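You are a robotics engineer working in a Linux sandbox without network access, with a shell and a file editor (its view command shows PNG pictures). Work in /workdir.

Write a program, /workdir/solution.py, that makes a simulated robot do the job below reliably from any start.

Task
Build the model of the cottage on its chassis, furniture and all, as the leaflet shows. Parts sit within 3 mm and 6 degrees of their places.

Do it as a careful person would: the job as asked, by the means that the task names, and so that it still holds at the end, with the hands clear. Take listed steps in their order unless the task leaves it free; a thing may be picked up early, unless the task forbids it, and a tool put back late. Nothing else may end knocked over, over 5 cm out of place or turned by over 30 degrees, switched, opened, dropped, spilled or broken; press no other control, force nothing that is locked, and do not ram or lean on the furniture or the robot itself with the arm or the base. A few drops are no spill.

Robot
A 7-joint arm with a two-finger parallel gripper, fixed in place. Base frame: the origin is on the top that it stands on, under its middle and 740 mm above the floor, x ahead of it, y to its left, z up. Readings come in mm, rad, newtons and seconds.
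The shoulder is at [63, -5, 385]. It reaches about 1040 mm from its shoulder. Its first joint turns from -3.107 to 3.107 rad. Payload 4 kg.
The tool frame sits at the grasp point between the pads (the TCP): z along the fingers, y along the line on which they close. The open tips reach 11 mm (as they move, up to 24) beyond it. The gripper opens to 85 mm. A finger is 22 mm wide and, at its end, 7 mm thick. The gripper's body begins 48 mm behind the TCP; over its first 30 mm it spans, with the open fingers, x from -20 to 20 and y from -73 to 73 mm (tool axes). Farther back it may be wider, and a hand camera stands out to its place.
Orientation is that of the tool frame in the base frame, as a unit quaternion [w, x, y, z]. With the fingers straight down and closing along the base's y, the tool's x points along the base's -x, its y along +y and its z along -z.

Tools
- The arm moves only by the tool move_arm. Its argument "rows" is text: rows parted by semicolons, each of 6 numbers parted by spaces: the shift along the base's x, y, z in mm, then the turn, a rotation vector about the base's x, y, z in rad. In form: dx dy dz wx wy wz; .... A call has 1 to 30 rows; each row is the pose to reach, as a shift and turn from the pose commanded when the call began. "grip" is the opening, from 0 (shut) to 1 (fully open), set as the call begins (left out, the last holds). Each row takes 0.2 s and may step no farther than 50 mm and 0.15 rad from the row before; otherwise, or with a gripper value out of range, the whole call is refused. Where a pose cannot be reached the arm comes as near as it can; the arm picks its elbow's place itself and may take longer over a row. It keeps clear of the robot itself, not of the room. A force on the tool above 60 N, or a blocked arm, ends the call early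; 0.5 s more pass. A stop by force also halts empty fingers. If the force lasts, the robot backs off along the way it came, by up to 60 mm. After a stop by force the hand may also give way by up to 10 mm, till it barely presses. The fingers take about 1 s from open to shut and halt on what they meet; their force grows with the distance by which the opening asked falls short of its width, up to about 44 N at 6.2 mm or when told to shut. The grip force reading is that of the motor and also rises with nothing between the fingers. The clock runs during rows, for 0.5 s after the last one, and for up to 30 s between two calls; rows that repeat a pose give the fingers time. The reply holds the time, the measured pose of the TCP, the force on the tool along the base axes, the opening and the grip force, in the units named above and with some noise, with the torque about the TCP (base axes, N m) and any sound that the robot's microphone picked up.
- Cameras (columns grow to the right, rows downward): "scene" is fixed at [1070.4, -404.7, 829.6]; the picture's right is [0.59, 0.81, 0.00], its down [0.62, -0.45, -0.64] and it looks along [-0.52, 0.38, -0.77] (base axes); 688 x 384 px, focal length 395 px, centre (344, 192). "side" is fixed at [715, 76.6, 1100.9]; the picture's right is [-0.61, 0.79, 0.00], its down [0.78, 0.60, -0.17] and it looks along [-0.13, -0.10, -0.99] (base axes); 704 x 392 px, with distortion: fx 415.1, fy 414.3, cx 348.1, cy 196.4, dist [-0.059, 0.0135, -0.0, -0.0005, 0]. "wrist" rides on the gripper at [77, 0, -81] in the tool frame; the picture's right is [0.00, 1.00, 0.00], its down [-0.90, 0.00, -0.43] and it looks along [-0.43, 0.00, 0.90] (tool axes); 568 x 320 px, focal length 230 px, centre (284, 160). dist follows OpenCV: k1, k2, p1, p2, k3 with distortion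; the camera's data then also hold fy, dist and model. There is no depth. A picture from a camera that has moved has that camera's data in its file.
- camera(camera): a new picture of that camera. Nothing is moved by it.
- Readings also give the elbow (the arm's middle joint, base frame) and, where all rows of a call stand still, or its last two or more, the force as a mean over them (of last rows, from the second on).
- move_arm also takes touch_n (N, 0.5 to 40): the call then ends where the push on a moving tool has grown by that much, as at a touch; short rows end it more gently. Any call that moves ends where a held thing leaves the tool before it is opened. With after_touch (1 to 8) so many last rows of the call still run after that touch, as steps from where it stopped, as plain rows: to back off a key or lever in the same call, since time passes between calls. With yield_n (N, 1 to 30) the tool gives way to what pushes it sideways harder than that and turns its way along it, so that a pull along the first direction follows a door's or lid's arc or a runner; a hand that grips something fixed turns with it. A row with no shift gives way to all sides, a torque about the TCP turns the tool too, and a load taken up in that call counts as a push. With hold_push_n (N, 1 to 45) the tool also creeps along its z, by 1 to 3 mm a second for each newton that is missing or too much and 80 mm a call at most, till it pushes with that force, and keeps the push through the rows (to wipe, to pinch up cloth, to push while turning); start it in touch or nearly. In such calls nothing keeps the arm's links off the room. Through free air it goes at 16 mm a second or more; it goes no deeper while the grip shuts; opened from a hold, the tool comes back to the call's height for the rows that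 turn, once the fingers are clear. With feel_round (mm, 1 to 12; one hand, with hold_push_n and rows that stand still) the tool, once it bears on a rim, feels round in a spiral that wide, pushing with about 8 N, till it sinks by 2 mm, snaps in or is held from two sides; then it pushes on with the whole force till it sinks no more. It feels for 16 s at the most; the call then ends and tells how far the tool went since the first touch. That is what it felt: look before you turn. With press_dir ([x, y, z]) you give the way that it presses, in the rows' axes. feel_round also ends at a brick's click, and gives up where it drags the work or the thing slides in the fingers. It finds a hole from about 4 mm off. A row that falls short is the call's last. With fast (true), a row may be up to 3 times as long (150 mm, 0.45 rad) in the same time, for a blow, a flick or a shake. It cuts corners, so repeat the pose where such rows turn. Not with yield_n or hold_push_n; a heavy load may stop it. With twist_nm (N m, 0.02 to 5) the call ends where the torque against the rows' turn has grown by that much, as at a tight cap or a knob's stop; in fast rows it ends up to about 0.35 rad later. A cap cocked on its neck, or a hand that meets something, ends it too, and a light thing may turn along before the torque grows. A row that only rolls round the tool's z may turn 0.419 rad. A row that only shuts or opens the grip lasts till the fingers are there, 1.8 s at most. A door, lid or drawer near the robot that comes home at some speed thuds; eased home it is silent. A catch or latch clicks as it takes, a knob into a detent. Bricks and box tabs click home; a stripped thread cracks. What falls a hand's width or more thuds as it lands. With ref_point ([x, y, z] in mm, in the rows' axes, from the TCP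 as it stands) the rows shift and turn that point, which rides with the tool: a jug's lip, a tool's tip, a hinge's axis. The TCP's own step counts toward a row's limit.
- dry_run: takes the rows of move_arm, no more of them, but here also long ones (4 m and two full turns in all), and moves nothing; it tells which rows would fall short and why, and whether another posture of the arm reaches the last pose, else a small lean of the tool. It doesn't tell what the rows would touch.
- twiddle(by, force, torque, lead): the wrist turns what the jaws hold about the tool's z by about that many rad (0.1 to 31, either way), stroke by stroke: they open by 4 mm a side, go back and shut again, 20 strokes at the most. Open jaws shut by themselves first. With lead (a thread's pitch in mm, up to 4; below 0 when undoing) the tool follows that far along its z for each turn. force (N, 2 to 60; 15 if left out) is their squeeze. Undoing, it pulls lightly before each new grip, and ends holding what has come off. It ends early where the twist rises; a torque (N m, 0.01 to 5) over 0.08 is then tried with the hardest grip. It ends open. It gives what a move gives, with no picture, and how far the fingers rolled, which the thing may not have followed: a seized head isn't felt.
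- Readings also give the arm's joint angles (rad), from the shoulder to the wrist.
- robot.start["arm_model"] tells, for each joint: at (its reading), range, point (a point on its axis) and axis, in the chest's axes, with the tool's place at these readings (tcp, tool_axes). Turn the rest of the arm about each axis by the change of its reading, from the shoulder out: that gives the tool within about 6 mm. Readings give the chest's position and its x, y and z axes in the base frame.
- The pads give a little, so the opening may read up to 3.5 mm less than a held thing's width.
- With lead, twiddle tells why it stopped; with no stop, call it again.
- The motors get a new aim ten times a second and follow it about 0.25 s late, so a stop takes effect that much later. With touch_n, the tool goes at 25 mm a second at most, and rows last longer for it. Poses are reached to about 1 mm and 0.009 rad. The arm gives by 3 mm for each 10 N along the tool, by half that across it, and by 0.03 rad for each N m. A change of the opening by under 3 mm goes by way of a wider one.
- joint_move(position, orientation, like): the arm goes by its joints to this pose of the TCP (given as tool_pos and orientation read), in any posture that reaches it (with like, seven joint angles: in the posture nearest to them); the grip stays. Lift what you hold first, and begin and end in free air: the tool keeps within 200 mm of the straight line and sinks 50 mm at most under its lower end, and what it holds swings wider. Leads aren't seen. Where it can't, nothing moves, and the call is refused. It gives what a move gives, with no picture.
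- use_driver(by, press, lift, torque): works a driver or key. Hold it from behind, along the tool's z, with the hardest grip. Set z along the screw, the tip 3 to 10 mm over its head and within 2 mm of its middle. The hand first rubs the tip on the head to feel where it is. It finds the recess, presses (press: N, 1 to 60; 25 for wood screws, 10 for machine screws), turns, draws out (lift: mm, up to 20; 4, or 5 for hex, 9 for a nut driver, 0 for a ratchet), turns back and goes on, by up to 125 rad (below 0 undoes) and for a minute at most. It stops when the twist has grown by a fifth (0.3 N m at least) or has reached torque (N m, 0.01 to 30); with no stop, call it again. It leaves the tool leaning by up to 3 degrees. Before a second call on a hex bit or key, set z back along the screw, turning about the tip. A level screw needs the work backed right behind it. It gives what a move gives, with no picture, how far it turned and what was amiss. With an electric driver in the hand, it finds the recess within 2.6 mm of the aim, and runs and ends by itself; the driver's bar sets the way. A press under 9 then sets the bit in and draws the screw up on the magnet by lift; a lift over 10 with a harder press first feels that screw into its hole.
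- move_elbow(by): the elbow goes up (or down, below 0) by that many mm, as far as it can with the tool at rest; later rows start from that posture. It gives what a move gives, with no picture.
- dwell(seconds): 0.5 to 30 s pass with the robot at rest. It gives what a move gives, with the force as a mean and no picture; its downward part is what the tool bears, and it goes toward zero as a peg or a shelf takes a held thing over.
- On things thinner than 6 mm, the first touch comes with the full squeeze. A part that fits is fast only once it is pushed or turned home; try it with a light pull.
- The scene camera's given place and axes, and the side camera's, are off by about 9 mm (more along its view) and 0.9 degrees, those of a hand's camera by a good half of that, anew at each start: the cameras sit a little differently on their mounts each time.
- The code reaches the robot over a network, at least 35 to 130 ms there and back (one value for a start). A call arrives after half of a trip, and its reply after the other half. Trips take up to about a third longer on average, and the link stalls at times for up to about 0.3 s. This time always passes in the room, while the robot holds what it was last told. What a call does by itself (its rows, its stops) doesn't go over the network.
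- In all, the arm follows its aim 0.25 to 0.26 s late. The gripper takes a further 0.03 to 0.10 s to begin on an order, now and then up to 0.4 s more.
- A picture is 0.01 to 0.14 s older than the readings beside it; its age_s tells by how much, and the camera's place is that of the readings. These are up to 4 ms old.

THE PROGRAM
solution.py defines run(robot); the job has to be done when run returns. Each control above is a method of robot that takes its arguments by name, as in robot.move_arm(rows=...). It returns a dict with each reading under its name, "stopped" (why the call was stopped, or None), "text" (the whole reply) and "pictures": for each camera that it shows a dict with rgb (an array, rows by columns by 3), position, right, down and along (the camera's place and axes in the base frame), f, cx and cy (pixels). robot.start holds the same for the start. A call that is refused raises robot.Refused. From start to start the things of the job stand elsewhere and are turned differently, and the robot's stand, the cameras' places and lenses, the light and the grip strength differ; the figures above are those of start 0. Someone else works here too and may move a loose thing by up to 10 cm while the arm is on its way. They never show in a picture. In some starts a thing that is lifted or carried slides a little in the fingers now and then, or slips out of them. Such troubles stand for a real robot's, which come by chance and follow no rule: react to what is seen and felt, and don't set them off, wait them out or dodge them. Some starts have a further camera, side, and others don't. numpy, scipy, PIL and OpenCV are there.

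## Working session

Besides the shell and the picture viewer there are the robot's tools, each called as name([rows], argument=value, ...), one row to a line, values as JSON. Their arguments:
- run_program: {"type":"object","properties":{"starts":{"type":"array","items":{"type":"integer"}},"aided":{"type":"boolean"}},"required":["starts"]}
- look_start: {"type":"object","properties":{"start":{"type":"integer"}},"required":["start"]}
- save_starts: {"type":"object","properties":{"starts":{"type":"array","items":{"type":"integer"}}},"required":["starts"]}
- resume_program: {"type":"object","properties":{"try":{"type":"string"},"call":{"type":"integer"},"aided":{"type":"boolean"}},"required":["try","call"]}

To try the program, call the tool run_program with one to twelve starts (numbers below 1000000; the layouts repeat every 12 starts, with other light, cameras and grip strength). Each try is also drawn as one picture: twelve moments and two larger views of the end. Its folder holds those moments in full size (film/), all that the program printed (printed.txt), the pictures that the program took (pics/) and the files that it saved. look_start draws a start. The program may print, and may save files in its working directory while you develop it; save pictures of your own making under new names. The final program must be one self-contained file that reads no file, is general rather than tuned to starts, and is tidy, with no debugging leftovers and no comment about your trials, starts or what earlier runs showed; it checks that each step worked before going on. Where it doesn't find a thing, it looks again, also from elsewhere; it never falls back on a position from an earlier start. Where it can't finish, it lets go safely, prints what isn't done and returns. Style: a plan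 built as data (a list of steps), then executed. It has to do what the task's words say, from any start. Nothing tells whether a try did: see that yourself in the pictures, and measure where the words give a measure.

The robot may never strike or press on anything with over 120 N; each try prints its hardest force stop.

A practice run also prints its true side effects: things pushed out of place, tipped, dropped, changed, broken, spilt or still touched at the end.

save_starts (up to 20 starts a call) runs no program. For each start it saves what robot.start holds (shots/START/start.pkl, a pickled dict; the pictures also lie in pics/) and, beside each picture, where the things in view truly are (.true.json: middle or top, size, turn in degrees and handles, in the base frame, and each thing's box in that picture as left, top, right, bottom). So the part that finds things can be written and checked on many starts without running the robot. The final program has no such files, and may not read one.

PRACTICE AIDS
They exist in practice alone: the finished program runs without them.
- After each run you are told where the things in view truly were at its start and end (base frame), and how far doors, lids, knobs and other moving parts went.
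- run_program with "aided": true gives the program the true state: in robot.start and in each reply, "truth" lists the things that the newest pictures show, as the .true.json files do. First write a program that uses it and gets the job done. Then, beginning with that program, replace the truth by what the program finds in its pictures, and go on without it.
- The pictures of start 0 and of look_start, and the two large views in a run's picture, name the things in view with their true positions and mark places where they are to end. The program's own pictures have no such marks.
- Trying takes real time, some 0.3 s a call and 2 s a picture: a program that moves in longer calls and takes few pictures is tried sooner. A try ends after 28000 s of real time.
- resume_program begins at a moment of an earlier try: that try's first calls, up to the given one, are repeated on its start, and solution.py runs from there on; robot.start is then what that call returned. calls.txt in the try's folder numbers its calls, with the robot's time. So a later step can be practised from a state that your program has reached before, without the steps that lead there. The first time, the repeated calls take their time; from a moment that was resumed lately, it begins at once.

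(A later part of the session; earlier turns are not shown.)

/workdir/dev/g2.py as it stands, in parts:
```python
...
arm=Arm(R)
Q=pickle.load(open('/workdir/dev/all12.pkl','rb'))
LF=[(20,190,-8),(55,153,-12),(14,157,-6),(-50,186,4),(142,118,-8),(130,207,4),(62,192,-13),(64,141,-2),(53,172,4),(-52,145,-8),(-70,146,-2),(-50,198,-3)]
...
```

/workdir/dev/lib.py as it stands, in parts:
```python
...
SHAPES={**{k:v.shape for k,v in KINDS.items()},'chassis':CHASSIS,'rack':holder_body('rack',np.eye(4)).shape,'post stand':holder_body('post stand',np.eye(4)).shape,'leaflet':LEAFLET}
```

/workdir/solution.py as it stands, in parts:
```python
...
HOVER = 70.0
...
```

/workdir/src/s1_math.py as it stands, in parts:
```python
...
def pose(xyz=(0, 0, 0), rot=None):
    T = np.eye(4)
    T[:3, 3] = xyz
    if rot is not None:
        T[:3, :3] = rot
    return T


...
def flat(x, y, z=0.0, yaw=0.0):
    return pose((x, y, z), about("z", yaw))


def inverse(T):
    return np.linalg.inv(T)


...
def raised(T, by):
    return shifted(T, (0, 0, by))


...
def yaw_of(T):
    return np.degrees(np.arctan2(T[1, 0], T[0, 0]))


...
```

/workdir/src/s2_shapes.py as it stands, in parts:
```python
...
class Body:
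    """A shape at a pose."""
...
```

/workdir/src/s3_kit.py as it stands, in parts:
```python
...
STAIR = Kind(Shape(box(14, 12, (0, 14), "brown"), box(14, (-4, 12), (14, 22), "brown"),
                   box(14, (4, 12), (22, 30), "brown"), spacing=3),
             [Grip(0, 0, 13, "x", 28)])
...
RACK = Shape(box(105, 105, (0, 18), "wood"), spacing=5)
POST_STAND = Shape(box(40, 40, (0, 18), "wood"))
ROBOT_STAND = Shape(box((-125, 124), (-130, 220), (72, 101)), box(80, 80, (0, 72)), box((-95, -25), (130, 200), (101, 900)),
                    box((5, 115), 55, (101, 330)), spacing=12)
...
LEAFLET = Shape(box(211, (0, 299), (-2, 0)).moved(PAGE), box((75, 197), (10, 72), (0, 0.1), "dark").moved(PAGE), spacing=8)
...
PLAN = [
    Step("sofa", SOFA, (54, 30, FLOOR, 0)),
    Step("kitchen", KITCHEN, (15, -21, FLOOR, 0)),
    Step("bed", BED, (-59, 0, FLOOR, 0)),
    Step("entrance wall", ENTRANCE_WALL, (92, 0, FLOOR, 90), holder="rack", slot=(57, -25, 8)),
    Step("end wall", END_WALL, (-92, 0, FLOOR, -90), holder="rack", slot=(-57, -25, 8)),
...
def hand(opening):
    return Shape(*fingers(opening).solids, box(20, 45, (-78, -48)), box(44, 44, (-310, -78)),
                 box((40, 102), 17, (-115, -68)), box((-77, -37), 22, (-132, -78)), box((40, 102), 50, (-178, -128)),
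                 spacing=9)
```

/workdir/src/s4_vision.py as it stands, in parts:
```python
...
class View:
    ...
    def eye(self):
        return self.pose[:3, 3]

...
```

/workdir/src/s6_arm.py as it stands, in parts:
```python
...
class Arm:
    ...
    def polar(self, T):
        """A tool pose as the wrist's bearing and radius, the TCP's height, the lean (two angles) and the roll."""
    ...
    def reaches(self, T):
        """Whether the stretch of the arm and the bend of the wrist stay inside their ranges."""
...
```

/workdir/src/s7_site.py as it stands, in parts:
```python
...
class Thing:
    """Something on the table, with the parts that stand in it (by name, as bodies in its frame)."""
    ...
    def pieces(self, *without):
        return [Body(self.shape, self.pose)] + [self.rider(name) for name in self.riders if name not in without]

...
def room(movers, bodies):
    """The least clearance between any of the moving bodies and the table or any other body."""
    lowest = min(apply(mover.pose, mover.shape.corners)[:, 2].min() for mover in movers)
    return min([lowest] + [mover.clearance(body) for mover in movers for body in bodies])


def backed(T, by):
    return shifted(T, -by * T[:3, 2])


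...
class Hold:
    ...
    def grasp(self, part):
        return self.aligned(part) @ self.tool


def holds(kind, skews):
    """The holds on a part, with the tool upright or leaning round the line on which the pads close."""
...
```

```bash
cd /workdir; cat src/s6_arm.py src/s7_site.py
```

```text
# ---------------------------------------------------------------- the arm

FULL_OPENING = 85.0
STRETCH = (256.0, 724.0)


def line(A, B, step=40.0, turning=7.5):
    """Poses along the straight way from A to B, without A."""
    mm, degrees = gap(A, B)
    count = int(np.ceil(max(mm / step, degrees / turning, 1)))
    turn = rotvec(B[:3, :3] @ A[:3, :3].T)
    return [pose(A[:3, 3] + (B[:3, 3] - A[:3, 3]) * t, rotation(turn * t) @ A[:3, :3])
            for t in np.arange(1, count + 1) / count]


def through(*poses, step=40.0):
    return [T for A, B in zip(poses, poses[1:]) if max(gap(A, B)) > 1e-3 for T in line(A, B, step)]


class Arm:
    """The arm with its hand and camera; aim is the pose last commanded."""

    def __init__(self, robot):
        self.robot, self.reply = robot, robot.start
        self.aim, self.exact = self.now, False
        self.lens = Lens(MOUNT)
        model = robot.start["arm_model"]
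        joints = np.array(model["point"]) + robot.start["chest position"]
        self.shoulder = np.r_[joints[0, :2], joints[1, 2]]
        self.hand = np.linalg.norm(np.subtract(model["tcp"], model["point"][5]))
        self.upper, self.fore = [np.linalg.norm(joints[i + 2] - joints[i]) for i in (1, 3)]

    @property
    def now(self):
        w, x, y, z = self.reply["orientation"]
        return pose(self.reply["tool_pos"], Rotation.from_quat([x, y, z, w]).as_matrix())

    @property
    def opening(self):
        return float(self.reply["grip_width"])

    def polar(self, T):
        """A tool pose as the wrist's bearing and radius, the TCP's height, the lean (two angles) and the roll."""
        wrist = T[:3, 3] - self.hand * T[:3, 2] - self.shoulder
        bearing = np.degrees(np.arctan2(wrist[1], wrist[0]))
        R = about("z", -bearing) @ T[:3, :3]
        lean = unit(np.cross([0, 0, -1], R[:, 2])) * np.arccos(np.clip(-R[2, 2], -1, 1))
        roll = wrap(180 + yaw_of(rotation(-lean) @ R @ DOWN))
        return np.array([bearing, np.hypot(*wrist[:2]), T[2, 3], lean[0], lean[1], roll])

    def unpolar(self, values):
        """The tool pose for such values, drawn in or pushed out to where the wrist can be."""
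        bearing, radius, height, lean_x, lean_y, roll = values
        R = about("z", bearing) @ rotation([lean_x, lean_y, 0]) @ about("z", roll - 180) @ DOWN
        level = height - self.hand * R[2, 2] - self.shoulder[2]
        radius = np.clip(radius, *np.sqrt(np.maximum(np.square(STRETCH) - level ** 2, 150 ** 2)))
        return at_height(pose(self.shoulder + about("z", bearing)[:, 0] * radius + self.hand * R[:, 2], R), height)

    def reaches(self, T):
        """Whether the stretch of the arm and the bend of the wrist stay inside their ranges."""
        wrist = T[:3, 3] - self.hand * T[:3, 2] - self.shoulder
        stretch, radius = np.linalg.norm(wrist), np.hypot(*wrist[:2])
        if not STRETCH[0] < stretch < STRETCH[1]:
            return False
        rise = np.arctan2(wrist[2], radius) - np.arccos((self.fore ** 2 + stretch ** 2 - self.upper ** 2)
                                                        / (2 * self.fore * stretch))
        forearm = np.r_[np.cos(rise) * wrist[:2] / radius, np.sin(rise)]
        bend = np.degrees(np.arccos(np.clip(forearm @ T[:3, 2], -1, 1)))
        return bend < 110

    def swing(self, A, B):
        """Poses on the way from A to B that goes round the shoulder and keeps the last joint in range."""
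        a, b = self.polar(A), self.polar(B)
        fine = [self.unpolar(a + (b - a) * t) for t in np.linspace(0, 1, 11)]
        mm, degrees = np.max([gap(P, Q) for P, Q in zip(fine, fine[1:])], axis=0) * 10
        count = int(np.ceil(max(mm / 40, degrees / 7.5, 1)))
        return [self.unpolar(a + (b - a) * t) for t in np.arange(1, count) / count] + [B]

    def lifted(self, T, height):
        return T if T[2, 3] >= height else self.unpolar(self.polar(at_height(T, height)))

    def rows(self, poses):
        steps = [np.r_[T[:3, 3] - self.aim[:3, 3], rotvec(T[:3, :3] @ self.aim[:3, :3].T)] for T in poses]
        return ";".join(" ".join(f"{value:.5f}" for value in step) for step in steps)

    def follow(self, poses, opening=None, **options):
        """Move through the poses; False if the arm stopped early or fell short."""
        if opening is not None:
            options["grip"] = float(np.clip(opening / FULL_OPENING, 0, 1))
        poses = [T for A, B in zip([self.aim, *poses], poses) for T in line(A, B, 48, 8.4)]
        for first in range(0, len(poses), 28):
            batch = poses[first:first + 28]
            self.reply = self.robot.move_arm(rows=self.rows(batch), **options)
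            short = self.reply["stopped"] or "out of reach" in self.reply["text"]
            if short and not {"touch_n", "feel_round"} & set(options): trace("SHORT", self.reply["text"].split("\n")[-1])  # dev
            if short or "hold_push_n" in options or "yield_n" in options:
                self.aim, self.exact = self.now, False
                return not short
            self.aim = batch[-1]
        return True

    def go(self, *poses, step=40.0, **options):
        """Move along straight lines and come to rest."""
        return self.follow(through(self.aim, *poses, step=step) + [poses[-1]] * 2, **options)

    def set_fingers(self, opening):
        self.follow([self.aim], opening=opening)

    def settle(self):
        """In free air, tie the commanded pose to the aim again after a move that ended by feel."""
        if not self.exact:
            x, y, z, w = Rotation.from_matrix(self.aim[:3, :3]).as_quat().tolist()
            with contextlib.suppress(self.robot.Refused):
                self.reply = self.robot.joint_move(position=self.aim[:3, 3].tolist(), orientation=[w, x, y, z],
                                                   like=list(self.reply["joint angles"]))
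                self.exact = True

    def look(self):
        picture = self.robot.camera(camera="wrist")["pictures"]["wrist"]
        carrier = pose(self.reply["tool_pos"], camera_pose(picture)[:3, :3] @ MOUNT[:3, :3].T)
        return View(picture, self.lens, carrier, [Body(fingers(round(self.opening)), carrier)])

    def look_from_outside(self):
        picture = self.robot.camera(camera="scene")["pictures"]["scene"]
        return View(picture, Lens(camera_pose(picture)), np.eye(4), [Body(hand(round(self.opening)), self.now)])

# ---------------------------------------------------------------- what stands on the table, and ways to take it

HOVER = 70.0
FREE = 15.0


@dataclass(eq=False)
class Thing:
    """Something on the table, with the parts that stand in it (by name, as bodies in its frame)."""
    shape: Shape
    pose: np.ndarray
    symmetry: int = 1
    riders: dict = field(default_factory=dict)

    def rider(self, name):
        return Body(self.riders[name].shape, self.pose @ self.riders[name].pose)

    def pieces(self, *without):
        return [Body(self.shape, self.pose)] + [self.rider(name) for name in self.riders if name not in without]

    def whole(self):
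        return joined(*self.pieces()) if self.riders else Body(self.shape, self.pose)


def room(movers, bodies):
    """The least clearance between any of the moving bodies and the table or any other body."""
    lowest = min(apply(mover.pose, mover.shape.corners)[:, 2].min() for mover in movers)
    return min([lowest] + [mover.clearance(body) for mover in movers for body in bodies])


def backed(T, by):
    return shifted(T, -by * T[:3, 2])


def turned(T, degrees, centre):
    """The pose turned round the upright through a point."""
    return flat(*centre[:2], 0, degrees) @ pose((-centre[0], -centre[1], 0)) @ T


def twins(T, symmetry):
    """The poses in which a part looks as it does in this one."""
    return [T @ flat(0, 0, 0, yaw) for yaw in range(0, 360, 360 // symmetry)]


@dataclass(eq=False)
class Hold:
    """A way to hold a part: the tool's pose in the part's frame, the width between the pads, and the angle by
    which the closing fingers turn the part where it lies."""
    tool: np.ndarray
    width: float
    skew: float
    cost: float

    @property
    def wide(self):
        return int(min(self.width + 16 + abs(self.skew), FULL_OPENING))

    @property
    def loose(self):
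        return int(self.width + 6)

    def aligned(self, part):
        return turned(part.pose, self.skew, part.middle)

    def grasp(self, part):
        return self.aligned(part) @ self.tool


def holds(kind, skews):
    """The holds on a part, with the tool upright or leaning round the line on which the pads close."""
    for grip, flip, lean, skew in itertools.product(kind.grips, (0, 180), range(-60, 61, 5), skews):
        R = about("z", flip + 90 * (grip.axis == "x")) @ about("y", lean) @ DOWN
        tips = np.array([grip.x, grip.y, grip.tips + 11 * abs(np.sin(np.radians(lean)))]) + 8 * R[:, 2] * (1, 1, 0)
        for twin in twins(np.eye(4), 4)[:1 + (kind.symmetry == 4)]:
            yield Hold(twin @ pose(tips - R[:, 2] * tip_reach(grip.width), R), grip.width, skew,
                       grip.cost + 0.4 * abs(lean) + 0.6 * abs(skew))


@dataclass(eq=False)
class Carry:
    """How a part gets from where it lies to a goal: the hold, the shift that frees it for the lift, its end pose."""
    hold: Hold
    dodge: np.ndarray
    goal: np.ndarray
    cost: float


def way_out(arm, part, hold, bodies):
    """The shortest level shift after which the held part can be lifted straight up, or None."""
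    for dodge in sorted(lattice(75, 15), key=np.linalg.norm):
        poses = [shifted(raised(hold.aligned(part), rise), dodge * share)
                 for rise, share in ((60, 1), (40, 1), (FREE + 8, 1), (FREE + 4, 0.5), (85, 1), (110, 1))]
        if all(arm.reaches(T @ hold.tool) for T in poses[:-2]) and all(
                room([Body(part.shape, T), Body(hand(int(hold.width)), T @ hold.tool)], bodies) > 3 for T in poses):
            return dodge
    return None


def plan_carry(arm, kind, part, goals, bodies, skews=(0,), limit=np.inf):
    """The cheapest way to bring a part to one of the goal poses with the hand in reach and clear, or None."""
    best = None
    for hold in sorted(holds(kind, skews), key=lambda hold: hold.cost):
        if hold.cost >= limit:
            break
        grasp = hold.grasp(part)
        if not (arm.reaches(grasp) and arm.reaches(backed(grasp, HOVER))):
            continue
        ends = [goal for goal in goals if all(arm.reaches(raised(goal @ hold.tool, rise)) for rise in (0, 45, 90))]
        spare = min(room([Body(hand(hold.wide), backed(grasp, by))], [part, *bodies])
                    for by in (0, 25, HOVER)) if ends else 0
        for goal in ends if spare > 2 else ():
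            release = goal @ hold.tool
            least = min(spare, *[room([Body(hand(hold.loose), T)], bodies)
                                 for T in (release, raised(release, 30), backed(release, 30), backed(release, HOVER))])
            rolls = np.array([arm.polar(T)[5] for T in (arm.aim, grasp, release)])
            cost = (hold.cost + 3 * max(6 - least, 0) + 0.004 * np.abs(np.diff(rolls)).sum()
                    + 0.3 * (np.abs(rolls[1:]) - 160).clip(0).sum())
            dodge = way_out(arm, part, hold, bodies) if least > 1.5 and cost < limit else None
            if dodge is not None and cost + 0.2 * np.linalg.norm(dodge) < limit:
                limit = cost + 0.2 * np.linalg.norm(dodge)
                best = Carry(hold, dodge, goal, limit)
    return best


def plan_relay(arm, kind, part, goals, bodies, table):
    """A carry to a free spot on the table from which the part is easy to bring to one of the goals, or None."""
    hull = ConvexHull(table).equations
    margin = min(20, (kind.shape.high - kind.shape.low)[:2].min() / 2)
    spots = [part.middle * (1, 1, 0) + shift for shift in sorted(lattice(450, 30), key=np.linalg.norm)]
    spots = [spot for spot in spots if (hull[:, :2] @ spot[:2] + hull[:, 2]).max() < -margin
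             and 300 < np.linalg.norm((spot - arm.shoulder)[:2]) < 700]
    tried = 0
    for spot in spots:
        stops = [flat(*spot[:2], 0, yaw_of(part.pose) + turn) for turn in (0, 30, -30, 60, -60, 90, -90, 135, -135, 180)]
        stops = (T for T in stops if room([Body(part.shape, raised(T, 30))], []) > 0
                 and all(Body(part.shape, T).clearance(body) > 18 for body in bodies))
        stops = [T for T in stops if plan_carry(arm, kind, Body(part.shape, T), goals, bodies, limit=25)]
        carry = stops and plan_carry(arm, kind, part, stops, bodies, (0, 12, -12, 24, -24))
        tried += bool(stops)
        if carry or tried > 5:
            return carry or None
    return None
```

```bash
cd /workdir; cat dev/x1.py dev/rec.py dev/lib.py
```

```text
def vantage(target, yaw, tilt, dist):
    R = about('z', yaw) @ about('y', -tilt) @ DOWN
    return pose(np.array(target) - R @ MOUNT[:3, 2] * dist - R @ MOUNT[:3, 3], R)

def travel(arm, T, safe=300):
    a = at_height(arm.aim, max(safe, arm.aim[2, 3])); b = at_height(T, max(safe, T[2, 3]))
    ok = arm.follow(through(arm.aim, a) + arm.swing(a, b) + through(b, T) + [T] * 2)
    if not ok: trace('TRAVEL SHORT', arm.reply['text'])
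    return ok

def run(robot):
    global REC
    robot = REC = Recorder(robot)
    k = int(os.getcwd().split('start')[-1]) % 12
    F = pickle.load(open('/workdir/dev/all12.pkl', 'rb'))[k]
    arm = Arm(robot); H = F['chassis']
    arm.go(at_height(arm.aim, 320)); arm.settle()
    views = []
    for base, d, at in ((0, 240, (-40, 0)), (90, 200, (90, 0)), (180, 240, (100, 0)), (270, 260, (-30, 0))):
        for dy in (0, 25, -25):
            T = vantage(apply(H, (*at, 46)), yaw_of(H) + base + dy, 0, d + 30)
            if arm.reaches(T) and abs(arm.polar(T)[5]) < 160:
                travel(arm, T, 320 if not views else 150); views.append(arm.look()); break
    G = [fit([v], Body(CHASSIS, H), slack=(15, 15, 8, 1, 1, 3), radii=(12, 8, 5, 3, 2)) for v in views]
    f = calibrate([v for v, g in zip(views, G) if g.share > 0.6], CHASSIS, [g.pose for g in G if g.share > 0.6])
    trace('cal', [round(g.share, 2) for g in G], f.share, six(f.pose, H), six(arm.lens.mount, MOUNT)); H = f.pose
    balance(views, H)
    SH = {s.name: s.kind.shape for s in PLAN}; SH.update({'rack': RACK, 'post stand': POST_STAND, 'chassis': CHASSIS})
    things = {n: Thing(SH[n], T) for n, T in F.items()}
    things['robot'] = Thing(ROBOT_STAND, np.eye(4)); house = things['chassis']; house.pose = H
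    for st in PLAN:
        if st.holder: things[st.holder].riders[st.name] = Body(st.kind.shape, flat(*st.slot))
    for st in PLAN:
        trace('=====', st.name, 't', arm.reply['time_s'])
        src = things[st.holder or st.name]
        others = [b for t in things.values() if t is not src for b in t.pieces()]
        B = others + (src.pieces(st.name) if st.holder else [])
        c = plan_carry(arm, st.kind, Body(st.kind.shape, src.pose @ flat(*st.slot)), twins(st.kind, house.pose @ flat(*st.place)), B, B)
        if c is None: trace('no plan'); continue
        h = c.hold; rel = inverse(house.pose) @ c.goal
        grasp = src.pose @ flat(*st.slot) @ h.tool
        arm.set_fingers(h.wide)
        travel(arm, backed(grasp, HOVER), 260); arm.settle()
        v = arm.look()
        f = fit([v], src.whole(), others)
        trace('pick fit', f.share, f.count, six(f.pose, src.pose), 'lean', np.degrees(np.arccos(-h.tool[2, 2])), 'err', six(arm.now, arm.aim)); src.pose = f.pose
        P = src.pose @ flat(*st.slot); grasp = P @ h.tool
        ok = arm.go(backed(grasp, 40)) and arm.go(grasp, touch_n=8)
        e0 = six(arm.now, grasp)
        arm.follow([arm.aim] * 2, opening=0); 
        trace('grip', ok, e0, six(arm.now, grasp), 'w', arm.opening, h.width, 'F', arm.reply['ft_force'], arm.reply['grip_force'])
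        held = inverse(arm.now) @ P
        arm.go(raised(grasp, FREE), step=5)
        trace('lifted', 'w', arm.opening, 'F', arm.reply['ft_force'], arm.reply['stopped'])
        if st.holder: del src.riders[st.name]
        else: del things[st.name]
        up = shifted(raised(grasp, FREE + 8), c.dodge)
        arm.go(up, raised(up, 120))
        goal = house.pose @ rel; aside = house.pose[:3, :3] @ st.aside
        top = max(b.pose[2, 3] + b.shape.high[2] for b in house.pieces())
        high = shifted(raised(goal, max(top + 8 - goal[2, 3], st.depth + 10)), aside)
        travel(arm, high @ inverse(held), 260); arm.settle()
        for stage in (0, 1):
            v = arm.look()
            part = Body(st.kind.shape, v.carrier @ held)
            g = fit([v], part, slack=(2, 1, 2, 1, 3, 1), frame=v.carrier, radii=(6, 3, 1.5))
            f = fit([v], house.whole(), [Body(st.kind.shape, g.pose)])
            trace('hand fit', g.share, g.count, six(inverse(v.carrier) @ g.pose @ inverse(held), np.eye(4)), 'house', f.share, f.count, six(f.pose, house.pose), 'w', arm.opening)
            if g.share > 0.4: held = inverse(v.carrier) @ g.pose
            if f.share > 0.4: house.pose = f.pose
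            goal = house.pose @ rel; seat = goal @ inverse(held)
            if stage == 0:
                ok = arm.go(shifted(raised(seat, st.depth + 4), aside), touch_n=8)
                if not ok: trace('STOP on the way down', arm.reply['text'])
        arm.go(raised(seat, st.depth + 3))
        trace('above', six(arm.now @ held, raised(goal, st.depth + 3)))
        arm.follow(line(arm.aim, raised(seat, -2), 2), touch_n=5)
        left = six(arm.now @ held, goal)
        trace('down', left, arm.reply['stopped'], arm.reply['ft_force'], arm.reply['text'][:300] if 'click' in arm.reply['text'] else '')
        if left[2] > 2:
            arm.follow([arm.aim] * 3, hold_push_n=15, feel_round=4, press_dir=[0, 0, -1])
            trace('feel', six(arm.now @ held, goal), arm.reply['text'])
        else:
            arm.follow([arm.aim] * 5, hold_push_n=15, press_dir=[0, 0, -1])
            trace('push', six(arm.now @ held, goal), arm.reply['text'])
        arm.follow([arm.aim] * 2, opening=h.loose)
        trace('open', six(arm.now @ held, goal), arm.reply['ft_force'])
        arm.go(raised(arm.aim, 70), step=15); arm.settle()
        v = arm.look()
        g = fit([v], Body(st.kind.shape, goal), house.pieces(), slack=(2, 2, 4, 3, 3, 3))
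        trace('check', g.share, g.count, six(g.pose, goal))
        if arm.reply['ft_force'] and getattr(robot, 'truth', None):
            for t in robot.truth:
                if st.name.split()[0] in t['name'] and np.linalg.norm(np.subtract(t['centre'], apply(goal, st.kind.shape.middle))) < 30: trace('truth', apply(inverse(house.pose), t['centre']), wrap(t['yaw'] - yaw_of(house.pose)))
        house.riders[st.name] = Body(st.kind.shape, rel)
        pickle.dump((things, arm.lens), open(f'state_{robot.n}.pkl', 'wb')) if 0 else None
    arm.go(at_height(arm.aim, 300))

import pickle, time, os


class Recorder:
    def __init__(self, robot):
        self.robot, self.start, self.Refused = robot, robot.start, robot.Refused
        self.n = 0
        self.file = open('calls.pkl', 'wb')
        pickle.dump(('start', {}, robot.start), self.file)

    def __getattr__(self, name):
        def call(**kw):
            self.n += 1
            r = getattr(self.robot, name)(**kw)
            pickle.dump((name, kw, r), self.file); self.file.flush()
            self.last = r
            if r.get('truth'): self.truth = r['truth']
            return r
        return call


TRACE = open('trace.txt', 'w')
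REC = None


def trace(*a):
    def f(x):
        if isinstance(x, (float, np.floating)): return f'{x:.2f}'
        if isinstance(x, np.ndarray): return '[' + ' '.join(f'{v:.2f}' for v in x.ravel()) + ']'
        return str(x)
    TRACE.write(f'#{REC.n if REC else 0} ' + ' '.join(f(x) for x in a) + '\n'); TRACE.flush()


def six(A, B):
    """A relative to B, in B's axes: mm and degrees."""
    D = inverse(B) @ A
    return np.r_[D[:3, 3], np.degrees(rotvec(D))]
import sys,os,glob,pickle,time; sys.path.insert(0,'/workdir/dev')
for _f in sorted(glob.glob('/workdir/src/s*.py')): exec(compile(open(_f).read(),_f,'exec'))
from util import save, up, mosaic
np.set_printoptions(suppress=True,linewidth=200,precision=2)
def tool_pose(reply):
    w, x, y, z = reply["orientation"]
    return pose(reply["tool_pos"], Rotation.from_quat([x, y, z, w]).as_matrix())
def rgb(v): return (np.clip(v.light,0,1)**(1/2.2)*255+.5).astype(np.uint8)
def campose(p):
    u,_,vt=np.linalg.svd(np.array([p['right'],p['down'],p['along']]).T); return pose(p['position'],u@vt)
def trace(*a): pass
def wview(p,lens,pos,grip):
    c=pose(pos,campose(p)[:3,:3]@MOUNT[:3,:3].T); return View(p,lens,c,[Body(fingers(round(grip)),c)])
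def survey_log(k):
    L=pickle.load(open(glob.glob(f'/workdir/runs/0[01][09]_start{k}/log.pkl')[0],'rb'))
    lens=Lens(MOUNT.copy()); V=[wview(l,lens,l['tool_pos'],l['grip']) for l in L[1:]]
    return L,View(L[0],Lens(campose(L[0])),np.eye(4),[]),V
def draw(v,bodies,K=2,crop=None,col=(255,0,255),size=None):
    im=rgb(v); lo=np.zeros(2,int)
    if crop is not None:
        c=v.pixels(apply(crop.pose,crop.shape.corners)); lo=np.clip(c.min(0)-8,0,v.size-12).astype(int); hi=np.clip(c.max(0)+8,lo+12,v.size).astype(int)
        im=im[lo[1]:hi[1],lo[0]:hi[0]]
        if size: K=size/(hi-lo).max()
    im=up(im,K)
    for b in bodies:
        P=apply(b.pose,b.shape.points); vis=~b.hides(v.eye,P)
        for u in (v.pixels(P[vis])-lo)*K:
            if np.abs(u).max()<5000: cv2.circle(im,tuple(u.astype(int)),1 if K>=2 else 0,col,-1)
    return im
KINDS={'bed':BED,'kitchen':KITCHEN,'sofa':SOFA,'window':WINDOW,'steps':STAIR,'chimney':CHIMNEY,'porch roof':PORCH_ROOF,'main roof':MAIN_ROOF}
def holder_body(name,T):
    return joined(Body(RACK if name=='rack' else POST_STAND,T),*[Body(s.kind.shape,T@flat(*s.slot)) for s in PLAN if s.holder==name])
def truth_poses(truth):
    out={}; posts=[]
    for t in truth:
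        T=flat(t['centre'][0],t['centre'][1],0,t['yaw']); n=t['name']
        if n=='porch post': posts.append(T)
        elif n=='notched wall': out['rack']=T@flat(0,-30)
        elif n=='model chassis': out['chassis']=T@flat(-15,8.5)
        elif n.split()[-1] in ('bed','kitchen','sofa','window'): out[n.split()[-1]]=T
        elif n=='main roof': out[n]=T
    if len(posts)==4: out['post stand']=pose(np.mean([p[:3,3] for p in posts],0),posts[0][:3,:3])
    return out
SHAPES={**{k:v.shape for k,v in KINDS.items()},'chassis':CHASSIS,'rack':holder_body('rack',np.eye(4)).shape,'post stand':holder_body('post stand',np.eye(4)).shape,'leaflet':LEAFLET}
```

```bash
cd /workdir; cat dev/g2.py dev/collect.py dev/pics.py dev/r1.py; cat dev/d1.py
```

```text
exec(open('/workdir/dev/lib.py').read())
class R: start=pickle.load(open('/workdir/shots/0/start.pkl','rb'))
arm=Arm(R)
Q=pickle.load(open('/workdir/dev/all12.pkl','rb'))
LF=[(20,190,-8),(55,153,-12),(14,157,-6),(-50,186,4),(142,118,-8),(130,207,4),(62,192,-13),(64,141,-2),(53,172,4),(-52,145,-8),(-70,146,-2),(-50,198,-3)]
for k in map(int,sys.argv[1:]):
    F=Q[k]; H=F['chassis']; s=f'{k}:'; t=time.time()
    things={n:Thing({'rack':RACK,'post stand':POST_STAND}.get(n,SHAPES[n]),T) for n,T in F.items()}
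    table=np.vstack([apply(t_.pose,t_.shape.corners)[:,:2] for t_ in things.values()])
    things['robot']=Thing(ROBOT_STAND,np.eye(4)); things['leaflet']=Thing(LEAFLET,H@flat(*LF[k][:2],0,LF[k][2]))
    for st in PLAN:
        if st.holder: things[st.holder].riders[st.name]=Body(st.kind.shape,flat(*st.slot))
    for st in PLAN:
        if st.holder: part=things[st.holder].rider(st.name); del things[st.holder].riders[st.name]
        else: part=things.pop(st.name).whole()
        B=[b for n,t_ in things.items() for b in t_.pieces()]; G=twins(H@flat(*st.place),st.kind.symmetry)
        c=plan_carry(arm,st.kind,part,G,B); tag=''
        if c is None: t1=time.time(); c=plan_relay(arm,st.kind,part,G,B,table); tag=f' RELAY({time.time()-t1:.0f}s)'
        if c is None: s+=f' | {st.name} NONE'
        else:
            lean=np.degrees(np.arccos(-c.hold.tool[2,2]))
            if tag: tag+=f' skew{c.hold.skew} to {(inverse(H)@c.goal)[:2,3].round()} moved {np.round(gap(c.goal,part.pose))}'
            if lean>21 or c.cost>16 or tag: s+=f' | {st.name}{tag} l{lean:.0f} w{c.hold.width} c{c.cost:.0f} {c.dodge[:2] if c.dodge.any() else ""}'
        things['chassis'].riders[st.name]=Body(st.kind.shape,flat(*st.place))
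    print(s,round(time.time()-t))
def vantage(target, yaw, tilt, dist):
    R = about('z', yaw) @ about('y', -tilt) @ DOWN
    return pose(np.array(target) - R @ MOUNT[:3, 2] * dist - R @ MOUNT[:3, 3], R)

def covers(T, pts):
    q = apply(inverse(T @ MOUNT), pts); uv = q[:, :2] / q[:, 2:] * 230 + (284, 160)
    return (q[:, 2] > 0) & (uv > 25).all(1) & (uv < (543, 295)).all(1) & ~((uv[:, 1] > 185) & (np.abs(uv[:, 0] - 284) > 50)) & (np.linalg.norm(q, axis=1) < 460)

def run(robot):
    arm = Arm(robot)
    ch = [t for t in robot.start['truth'] if t['name'] == 'model chassis'][0]
    H = flat(ch['centre'][0], ch['centre'][1], 0, ch['yaw']) @ flat(-15, 8.5)
    LOG.append(dict(robot.start['pictures']['scene'], tag='scene', cam='scene', truth=robot.start['truth'], house=H))
    arm.follow(arm.line(arm.aim, at_height(arm.aim, 320)))
    cal = []
    for base, d in ((0, 240), (90, 200), (180, 240), (270, 280)):
        for dy in (0, 25, -25):
            T = vantage(apply(H, (30, 0, 46)), yaw_of(H) + base + dy, 0, d + 30)
            if arm.reaches(T):
                cal.append(T); break
    cal.sort(key=lambda T: arm.polar(T)[5])
    if abs(arm.polar(cal[0])[5] - arm.polar(arm.aim)[5]) > abs(arm.polar(cal[-1])[5] - arm.polar(arm.aim)[5]): cal.reverse()
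    for i, T in enumerate(cal):
        arm.travel(T, 320 if i == 0 else 150); snap(arm, 'cal')
    pts = apply(H, [(x, y, 15) for x in range(-560, 621, 40) for y in range(-330, 171, 40)])
    r = np.hypot(pts[:, 0] - 60, pts[:, 1]); pts = pts[(r > 120) & (r < 920)]
    cands = []
    for x in range(-500, 601, 100):
        for y in range(-300, 61, 90):
            for yaw in range(0, 360, 45):
                for tilt in (0, 15):
                    T = pose(apply(H, (x, y, 230)), about('z', yaw_of(H) + yaw) @ about('y', -tilt) @ DOWN)
                    if arm.reaches(T): cands.append(T)
    C = np.array([covers(T, pts) for T in cands]); need = np.full(len(pts), 2); pick = []
    while len(pick) < 10:
        gain = C @ (need ** 2 / 2 + need / 2)
        for P in pick: gain[[np.linalg.norm((P @ MOUNT)[:3, 3] - (T @ MOUNT)[:3, 3]) < 100 for T in cands]] = 0
        k = gain.argmax()
        if gain[k] < 8: break
        pick.append(cands[k]); need = np.maximum(need - C[k], 0)
    print(len(cands), len(pick), np.bincount(need))
    while pick:
        k = int(np.argmin([len(arm.swing(arm.aim, T)) for T in pick])); T = pick.pop(k)
        arm.travel(T, 230); snap(arm, 'survey')
    print('time', arm.reply['time_s'])
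    import time
    for k in range(2):
        arm.follow([shifted(arm.aim, (3, 2, 1))] * 2)
        T = arm.aim; t0 = arm.reply['time_s']
        q = Rotation.from_matrix(T[:3, :3]).as_quat()
        e0 = arm.err(T)
        arm.reply = robot.joint_move(position=list(T[:3, 3]), orientation=[q[3], *q[:3]], like=list(arm.reply['joint angles']))
        print('jm', np.round(e0, 1), np.round(arm.err(T), 1), arm.reply['time_s'] - t0)
exec(open('/workdir/dev/lib.py').read())
def calls(run):
    out=[]
    with open(f'/workdir/runs/{run}/calls.pkl','rb') as f:
        while True:
            try: out.append(pickle.load(f))
            except EOFError: return out
if __name__=='__main__':
    L=calls(sys.argv[1]); ims=[]
    for n in sys.argv[2:]:
        a,b=(map(int,n.split('-')) if '-' in n else (int(n),int(n)))
        for i in range(a,min(b+1,len(L))):
            for cam,p in (L[i][2].get('pictures') or {}).items():
                im=np.array(p['rgb']); cv2.putText(im,str(i),(3,15),0,.5,(255,255,0)); ims.append(im)
    save('/tmp/a.png',mosaic(ims,3 if len(ims)>4 else 2))
exec(open('/workdir/dev/pics.py').read().split("if __name__")[0])
L=calls('011_start0'); C=pickle.load(open('/workdir/dev/cal12.pkl','rb'))
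lens=Lens(MOUNT@nudge(np.r_[-4.95,-0.41,12.61,np.radians([-0.06,-0.13,-0.23])]))
def view_at(L,n,lens):
    r=[L[i][2] for i in range(n) if 'tool_pos' in L[i][2]][-1]; p=L[n][2]['pictures']['wrist']
    return View(p,lens,pose(r['tool_pos'],camera_pose(p)[:3,:3]@MOUNT[:3,:3].T),r['grip_width'])
H=flat(465,-105,0,135.3)@flat(-15,8.5)
ims=[]
for n,k in ((271,13),(290,14),(331,16),(348,17)):
    v=view_at(L,n,lens); house=Thing(CHASSIS,H,{s.name:Body(s.kind.shape,flat(*s.place)) for s in PLAN[:k]}); b=house.whole()
    picked=b.shape.clear_edges(apply(inverse(H),v.eye),v.focal)[0]; P=apply(H,b.shape.points[picked])
    e=find_edges(v,b,2.5); print(n,len(b.shape.points),len(picked),v.shows(P).sum(),len(e.points))
    im=up(rgb(v),1.4)
    for u in v.pixels(P): cv2.circle(im,tuple((u.clip(-999,2000)*1.4).astype(int)),1,(255,0,255),-1)
    for u in e.found: cv2.circle(im,tuple((u*1.4).astype(int)),1,(0,255,0),-1)
    ims.append(im)
save('/tmp/a.png',mosaic(ims,2))
exec(open('/workdir/dev/lib.py').read())
C=pickle.load(open('/workdir/dev/cal12.pkl','rb')); Q=pickle.load(open('/workdir/dev/poses12.pkl','rb'))
SYM={'post stand':4,'chimney':4,'porch roof':2}
ims=[]; out={}
for k in map(int,sys.argv[1:]):
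    L,S,V=survey_log(k); V[0].lens.mount,H=C[k]; t=time.time()
    balance(V[:4],H)
    known=[Body(CHASSIS,H)]; area=Area(H,(-600,640),(-340,220)); s=f'{k}:'; out[k]={'chassis':H}
    for n in ('rack','main roof','post stand','porch roof','bed','sofa','steps','window','kitchen','chimney'):
        F=search(V,SHAPES[n],area,known,SYM.get(n,1)); f=F[0]
        e=gap(f.pose,Q[k][n]) if n in Q[k] else (0,0); ok=e[0]<2 and (e[1]+3)%(360/SYM.get(n,1))<6
        far=[g.score for g in F if gap(g.pose,f.pose)[0]>20]+[0]; flip=[g.score for g in F if gap(g.pose,f.pose)[0]<=20 and (gap(g.pose,f.pose)[1]+20)%(360/SYM.get(n,1))>40]+[0]
        s+=f' {n[:6]}{"" if ok else " BAD"} {f.paints:.2f}+{f.edges:.2f} ({max(far):.1f},{max(flip):.1f})'
        R=search.rough; i=int(np.argmin([gap(r[1],f.pose)[0]+gap(r[1],f.pose)[1]/3 for r in R])); s+=f' #{i} {R[i][3]:.2f}/{max([r[3] for r in R if gap(r[1],f.pose)[0]>20]+[0]):.2f}'
        b=Body(SHAPES[n],f.pose); known.append(b); out[k][n]=f.pose
        v=min([v for v in V if v.shows(b.middle)] or V,key=lambda v:np.linalg.norm(v.eye-b.middle))
        ims.append(draw(v,[b],crop=b,size=150))
    print(s,round(time.time()-t))
    pickle.dump(out[k],open(f'/tmp/found{k}.pkl','wb'))
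save(f'/tmp/d{sys.argv[1]}.png',mosaic(ims,10))
```

View /workdir/start0/pics/000_scene.png

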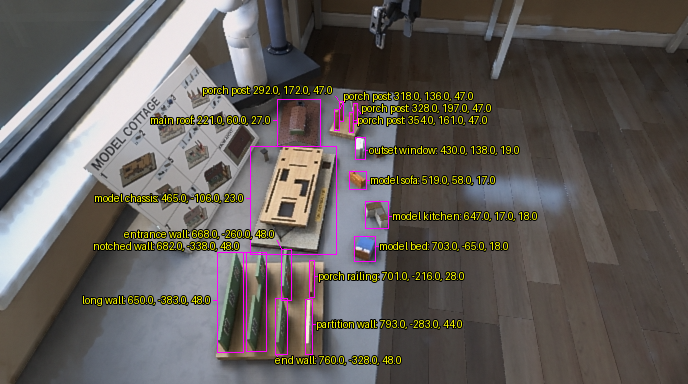

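```bash
cd /workdir; cat > dev/g4.py <<'EOF'
exec(open('/workdir/dev/g2.py').read().split('for k in map')[0])
for k in (5,6,8,0):
    F=Q[k]; H=F['chassis']
    things={n:Thing({'rack':RACK,'post stand':POST_STAND}.get(n,SHAPES[n]),T) for n,T in F.items() if n in('rack','post stand','chassis','chimney')}
    things['robot']=Thing(ROBOT_STAND,np.eye(4)); things['leaflet']=Thing(LEAFLET,H@flat(*LF[k][:2],0,LF[k][2]))
    for st in PLAN[:16]: things['chassis'].riders[st.name]=Body(st.kind.shape,flat(*st.place))
    st=PLAN[16]; part=Body(STAIR.shape,F['steps']); B=[b for t in things.values() for b in t.pieces()]; goal=H@flat(*st.place)
    print(k,'part',part.pose[:3,3],round(yaw_of(part.pose)),'goal',goal[:3,3],round(yaw_of(goal)), 'rel',(inverse(H)@part.pose)[:2,3], round(yaw_of(inverse(H)@part.pose)))
    for h in holds(STAIR,(0,)):
        if h.tool[0,1]<0: continue
        g=h.grasp(part); r=goal@h.tool
        lean=np.degrees(np.arctan2(h.tool[1,2],-h.tool[2,2]))
        if round(lean)%10: continue
        print('  ',round(lean),arm.reaches(g),arm.reaches(backed(g,HOVER)),[arm.reaches(raised(r,x)) for x in (0,45,90)],
          round(min(room([Body(hand(h.wide),backed(g,by))],[part,*B]) for by in (0,25,HOVER)),1),
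          [round(room([Body(hand(h.loose),T)],B),1) for T in (r,raised(r,30),backed(r,30),backed(r,HOVER))], round(arm.polar(g)[5]), round(arm.polar(r)[5]))
EOF
python dev/g4.py
```

```text
5 part [500.75 707.35   0.  ] 1 goal [380.87 471.99   6.  ] 90 rel [ 365.92 -192.06] -90
   -60 False False [np.True_, np.True_, np.True_] -19.8 [np.float64(-39.1), np.float64(-28.1), np.float64(-31.9), np.float64(-19.0)] 24 95
   -50 False False [np.True_, np.True_, np.True_] 2.4 [np.float64(-34.8), np.float64(-19.8), np.float64(-24.3), np.float64(-18.4)] 25 99
   -40 False False [np.True_, np.True_, np.True_] 8.0 [np.float64(-31.3), np.float64(-19.1), np.float64(-19.4), np.float64(-15.9)] 26 104
   -30 False False [np.True_, np.True_, np.True_] 8.0 [np.float64(-32.2), np.float64(-19.7), np.float64(-18.7), np.float64(-14.2)] 27 109
   -20 False False [np.True_, np.True_, np.True_] 8.0 [np.float64(-19.8), np.float64(-18.9), np.float64(-19.6), np.float64(-9.2)] 29 114
   -10 False False [np.True_, np.True_, np.True_] 8.0 [np.float64(-16.6), np.float64(-18.8), np.float64(-16.3), np.float64(-4.8)] 31 119
   0 False False [np.True_, np.True_, np.True_] 8.0 [np.float64(-17.0), np.float64(-8.7), np.float64(-8.7), np.float64(-2.2)] 33 124
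   10 False False [np.True_, np.True_, np.True_] 8.0 [np.float64(-9.2), np.float64(0.7), np.float64(5.3), np.float64(11.6)] 35 129
   20 False True [np.True_, np.True_, np.True_] 8.0 [np.float64(3.1), np.float64(5.9), np.float64(11.7), np.float64(20.9)] 37 133
   30 True True [np.True_, np.True_, np.True_] 8.0 [np.float64(3.4), np.float64(5.9), np.float64(14.3), np.float64(28.9)] 40 136
   40 True True [np.True_, np.True_, np.True_] 8.0 [np.float64(2.4), np.float64(5.1), np.float64(16.0), np.float64(30.1)] 42 138
   50 True True [False, False, False] 8.0 [np.float64(1.3), np.float64(5.9), np.float64(15.2), np.float64(30.2)] 45 141
   60 True True [False, False, False] -5.9 [np.float64(2.3), np.float64(6.9), np.float64(13.8), np.float64(30.1)] 47 142
6 part [287.63 233.33   0.  ] -7 goal [406.49  24.84   6.  ] 146 rel [ 346.13 -177.67] -153
   -60 True True [np.True_, np.True_, np.True_] -19.8 [np.float64(-39.1), np.float64(-28.1), np.float64(-31.9), np.float64(-19.0)] 20 -76
   -50 True True [np.True_, np.True_, np.True_] 2.4 [np.float64(-34.8), np.float64(-19.8), np.float64(-24.3), np.float64(-18.4)] 21 -83
   -40 True True [np.True_, np.True_, np.True_] 8.0 [np.float64(-31.3), np.float64(-19.1), np.float64(-19.4), np.float64(-15.9)] 23 -91
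   -30 True True [np.True_, np.True_, np.True_] 8.0 [np.float64(-32.2), np.float64(-19.7), np.float64(-18.7), np.float64(-14.2)] 25 -101
   -20 True True [np.True_, np.True_, np.True_] 8.0 [np.float64(-19.8), np.float64(-18.9), np.float64(-19.6), np.float64(-9.2)] 28 -111
   -10 True True [np.True_, np.True_, np.True_] 8.0 [np.float64(-16.6), np.float64(-18.8), np.float64(-16.3), np.float64(-4.8)] 32 -120
   0 True True [np.True_, np.True_, np.True_] 8.0 [np.float64(-17.0), np.float64(-8.7), np.float64(-8.7), np.float64(-2.2)] 38 -128
   10 True True [np.True_, np.True_, np.True_] 8.0 [np.float64(-9.2), np.float64(0.7), np.float64(5.3), np.float64(11.6)] 45 -135
   20 False False [np.True_, np.True_, np.True_] 8.0 [np.float64(3.1), np.float64(5.9), np.float64(11.7), np.float64(20.9)] 54 -140
   30 False False [np.True_, np.True_, np.True_] 8.0 [np.float64(3.4), np.float64(5.9), np.float64(14.3), np.float64(28.9)] 64 -144
   40 False False [np.True_, np.True_, np.True_] 8.0 [np.float64(2.4), np.float64(5.1), np.float64(16.0), np.float64(30.1)] 76 -147
   50 False False [np.True_, np.True_, np.True_] 8.0 [np.float64(1.3), np.float64(5.9), np.float64(15.2), np.float64(30.2)] 88 -149
   60 True True [np.True_, np.True_, np.True_] 6.5 [np.float64(2.3), np.float64(6.9), np.float64(13.8), np.float64(30.1)] 97 -151
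8 part [ 382.64 -224.79    0.  ] -49 goal [ 300.01 -276.9     6.  ] 89 rel [ 184.07 -153.32] -139
   -60 True True [np.True_, np.True_, np.True_] -19.8 [np.float64(-39.1), np.float64(-28.1), np.float64(-31.9), np.float64(-19.0)] 45 -82
   -50 True True [np.True_, np.True_, np.True_] 2.4 [np.float64(-34.8), np.float64(-19.8), np.float64(-24.3), np.float64(-18.4)] 48 -89
   -40 True True [np.True_, np.True_, np.True_] 6.7 [np.float64(-31.3), np.float64(-19.1), np.float64(-19.4), np.float64(-15.9)] 51 -97
   -30 True True [np.True_, np.True_, np.True_] 8.0 [np.float64(-32.2), np.float64(-19.7), np.float64(-18.7), np.float64(-14.2)] 55 -106
   -20 True True [np.True_, np.True_, np.True_] 8.0 [np.float64(-19.8), np.float64(-18.9), np.float64(-19.6), np.float64(-9.2)] 61 -116
   -10 True True [np.True_, np.True_, np.True_] 7.6 [np.float64(-16.6), np.float64(-18.8), np.float64(-16.3), np.float64(-4.8)] 68 -124
   0 True True [np.True_, np.True_, np.True_] 7.6 [np.float64(-17.0), np.float64(-8.7), np.float64(-8.7), np.float64(-2.2)] 75 -132
   10 True True [np.True_, np.True_, np.True_] 5.6 [np.float64(-9.2), np.float64(0.7), np.float64(5.3), np.float64(11.6)] 84 -138
   20 True True [np.True_, np.True_, np.True_] -4.9 [np.float64(3.1), np.float64(5.9), np.float64(11.7), np.float64(20.9)] 92 -142
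   30 True True [np.True_, np.True_, np.True_] -18.0 [np.float64(3.4), np.float64(5.9), np.float64(14.3), np.float64(28.9)] 99 -146
   40 True True [np.True_, np.True_, np.True_] -21.8 [np.float64(2.4), np.float64(5.1), np.float64(16.0), np.float64(30.1)] 106 -149
   50 True True [np.True_, np.True_, np.True_] -37.2 [np.float64(1.3), np.float64(5.9), np.float64(15.2), np.float64(30.2)] 112 -151
   60 True True [np.True_, np.True_, np.True_] -43.8 [np.float64(2.3), np.float64(6.9), np.float64(13.8), np.float64(30.1)] 116 -152
0 part [472.55 177.7    0.  ] -107 goal [425.58  20.27   6.  ] 136 rel [ 207.05 -216.91] 117
   -60 False False [np.True_, np.True_, np.True_] -19.8 [np.float64(-39.1), np.float64(-28.1), np.float64(-31.9), np.float64(-19.0)] -25 -87
   -50 True False [np.True_, np.True_, False] 2.4 [np.float64(-34.8), np.float64(-19.8), np.float64(-24.3), np.float64(-18.4)] -26 -95
   -40 True True [np.True_, np.True_, False] 8.0 [np.float64(-31.3), np.float64(-19.1), np.float64(-19.4), np.float64(-15.9)] -28 -104
   -30 True True [np.True_, np.True_, np.True_] 8.0 [np.float64(-32.2), np.float64(-19.7), np.float64(-18.7), np.float64(-14.2)] -30 -113
   -20 True True [np.True_, np.True_, np.True_] 8.0 [np.float64(-19.8), np.float64(-18.9), np.float64(-19.6), np.float64(-9.2)] -33 -123
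   -10 True True [np.True_, np.True_, np.True_] 8.0 [np.float64(-16.6), np.float64(-18.8), np.float64(-16.3), np.float64(-4.8)] -36 -131
   0 True True [np.True_, np.True_, np.True_] 8.0 [np.float64(-17.0), np.float64(-8.7), np.float64(-8.7), np.float64(-2.2)] -41 -137
   10 True True [np.True_, np.True_, np.True_] 8.0 [np.float64(-9.2), np.float64(0.7), np.float64(5.3), np.float64(11.6)] -46 -143
   20 True True [np.True_, np.True_, np.True_] 8.0 [np.float64(3.1), np.float64(5.9), np.float64(11.7), np.float64(20.9)] -52 -147
   30 True True [np.True_, np.True_, np.True_] 8.0 [np.float64(3.4), np.float64(5.9), np.float64(14.3), np.float64(28.9)] -59 -150
   40 True True [np.True_, np.True_, np.True_] 8.0 [np.float64(2.4), np.float64(5.1), np.float64(16.0), np.float64(30.1)] -66 -153
   50 True True [np.True_, np.True_, np.True_] 7.7 [np.float64(1.3), np.float64(5.9), np.float64(15.2), np.float64(30.2)] -73 -154
   60 True True [np.True_, np.True_, np.True_] -6.1 [np.float64(2.3), np.float64(6.9), np.float64(13.8), np.float64(30.1)] -79 -156
```

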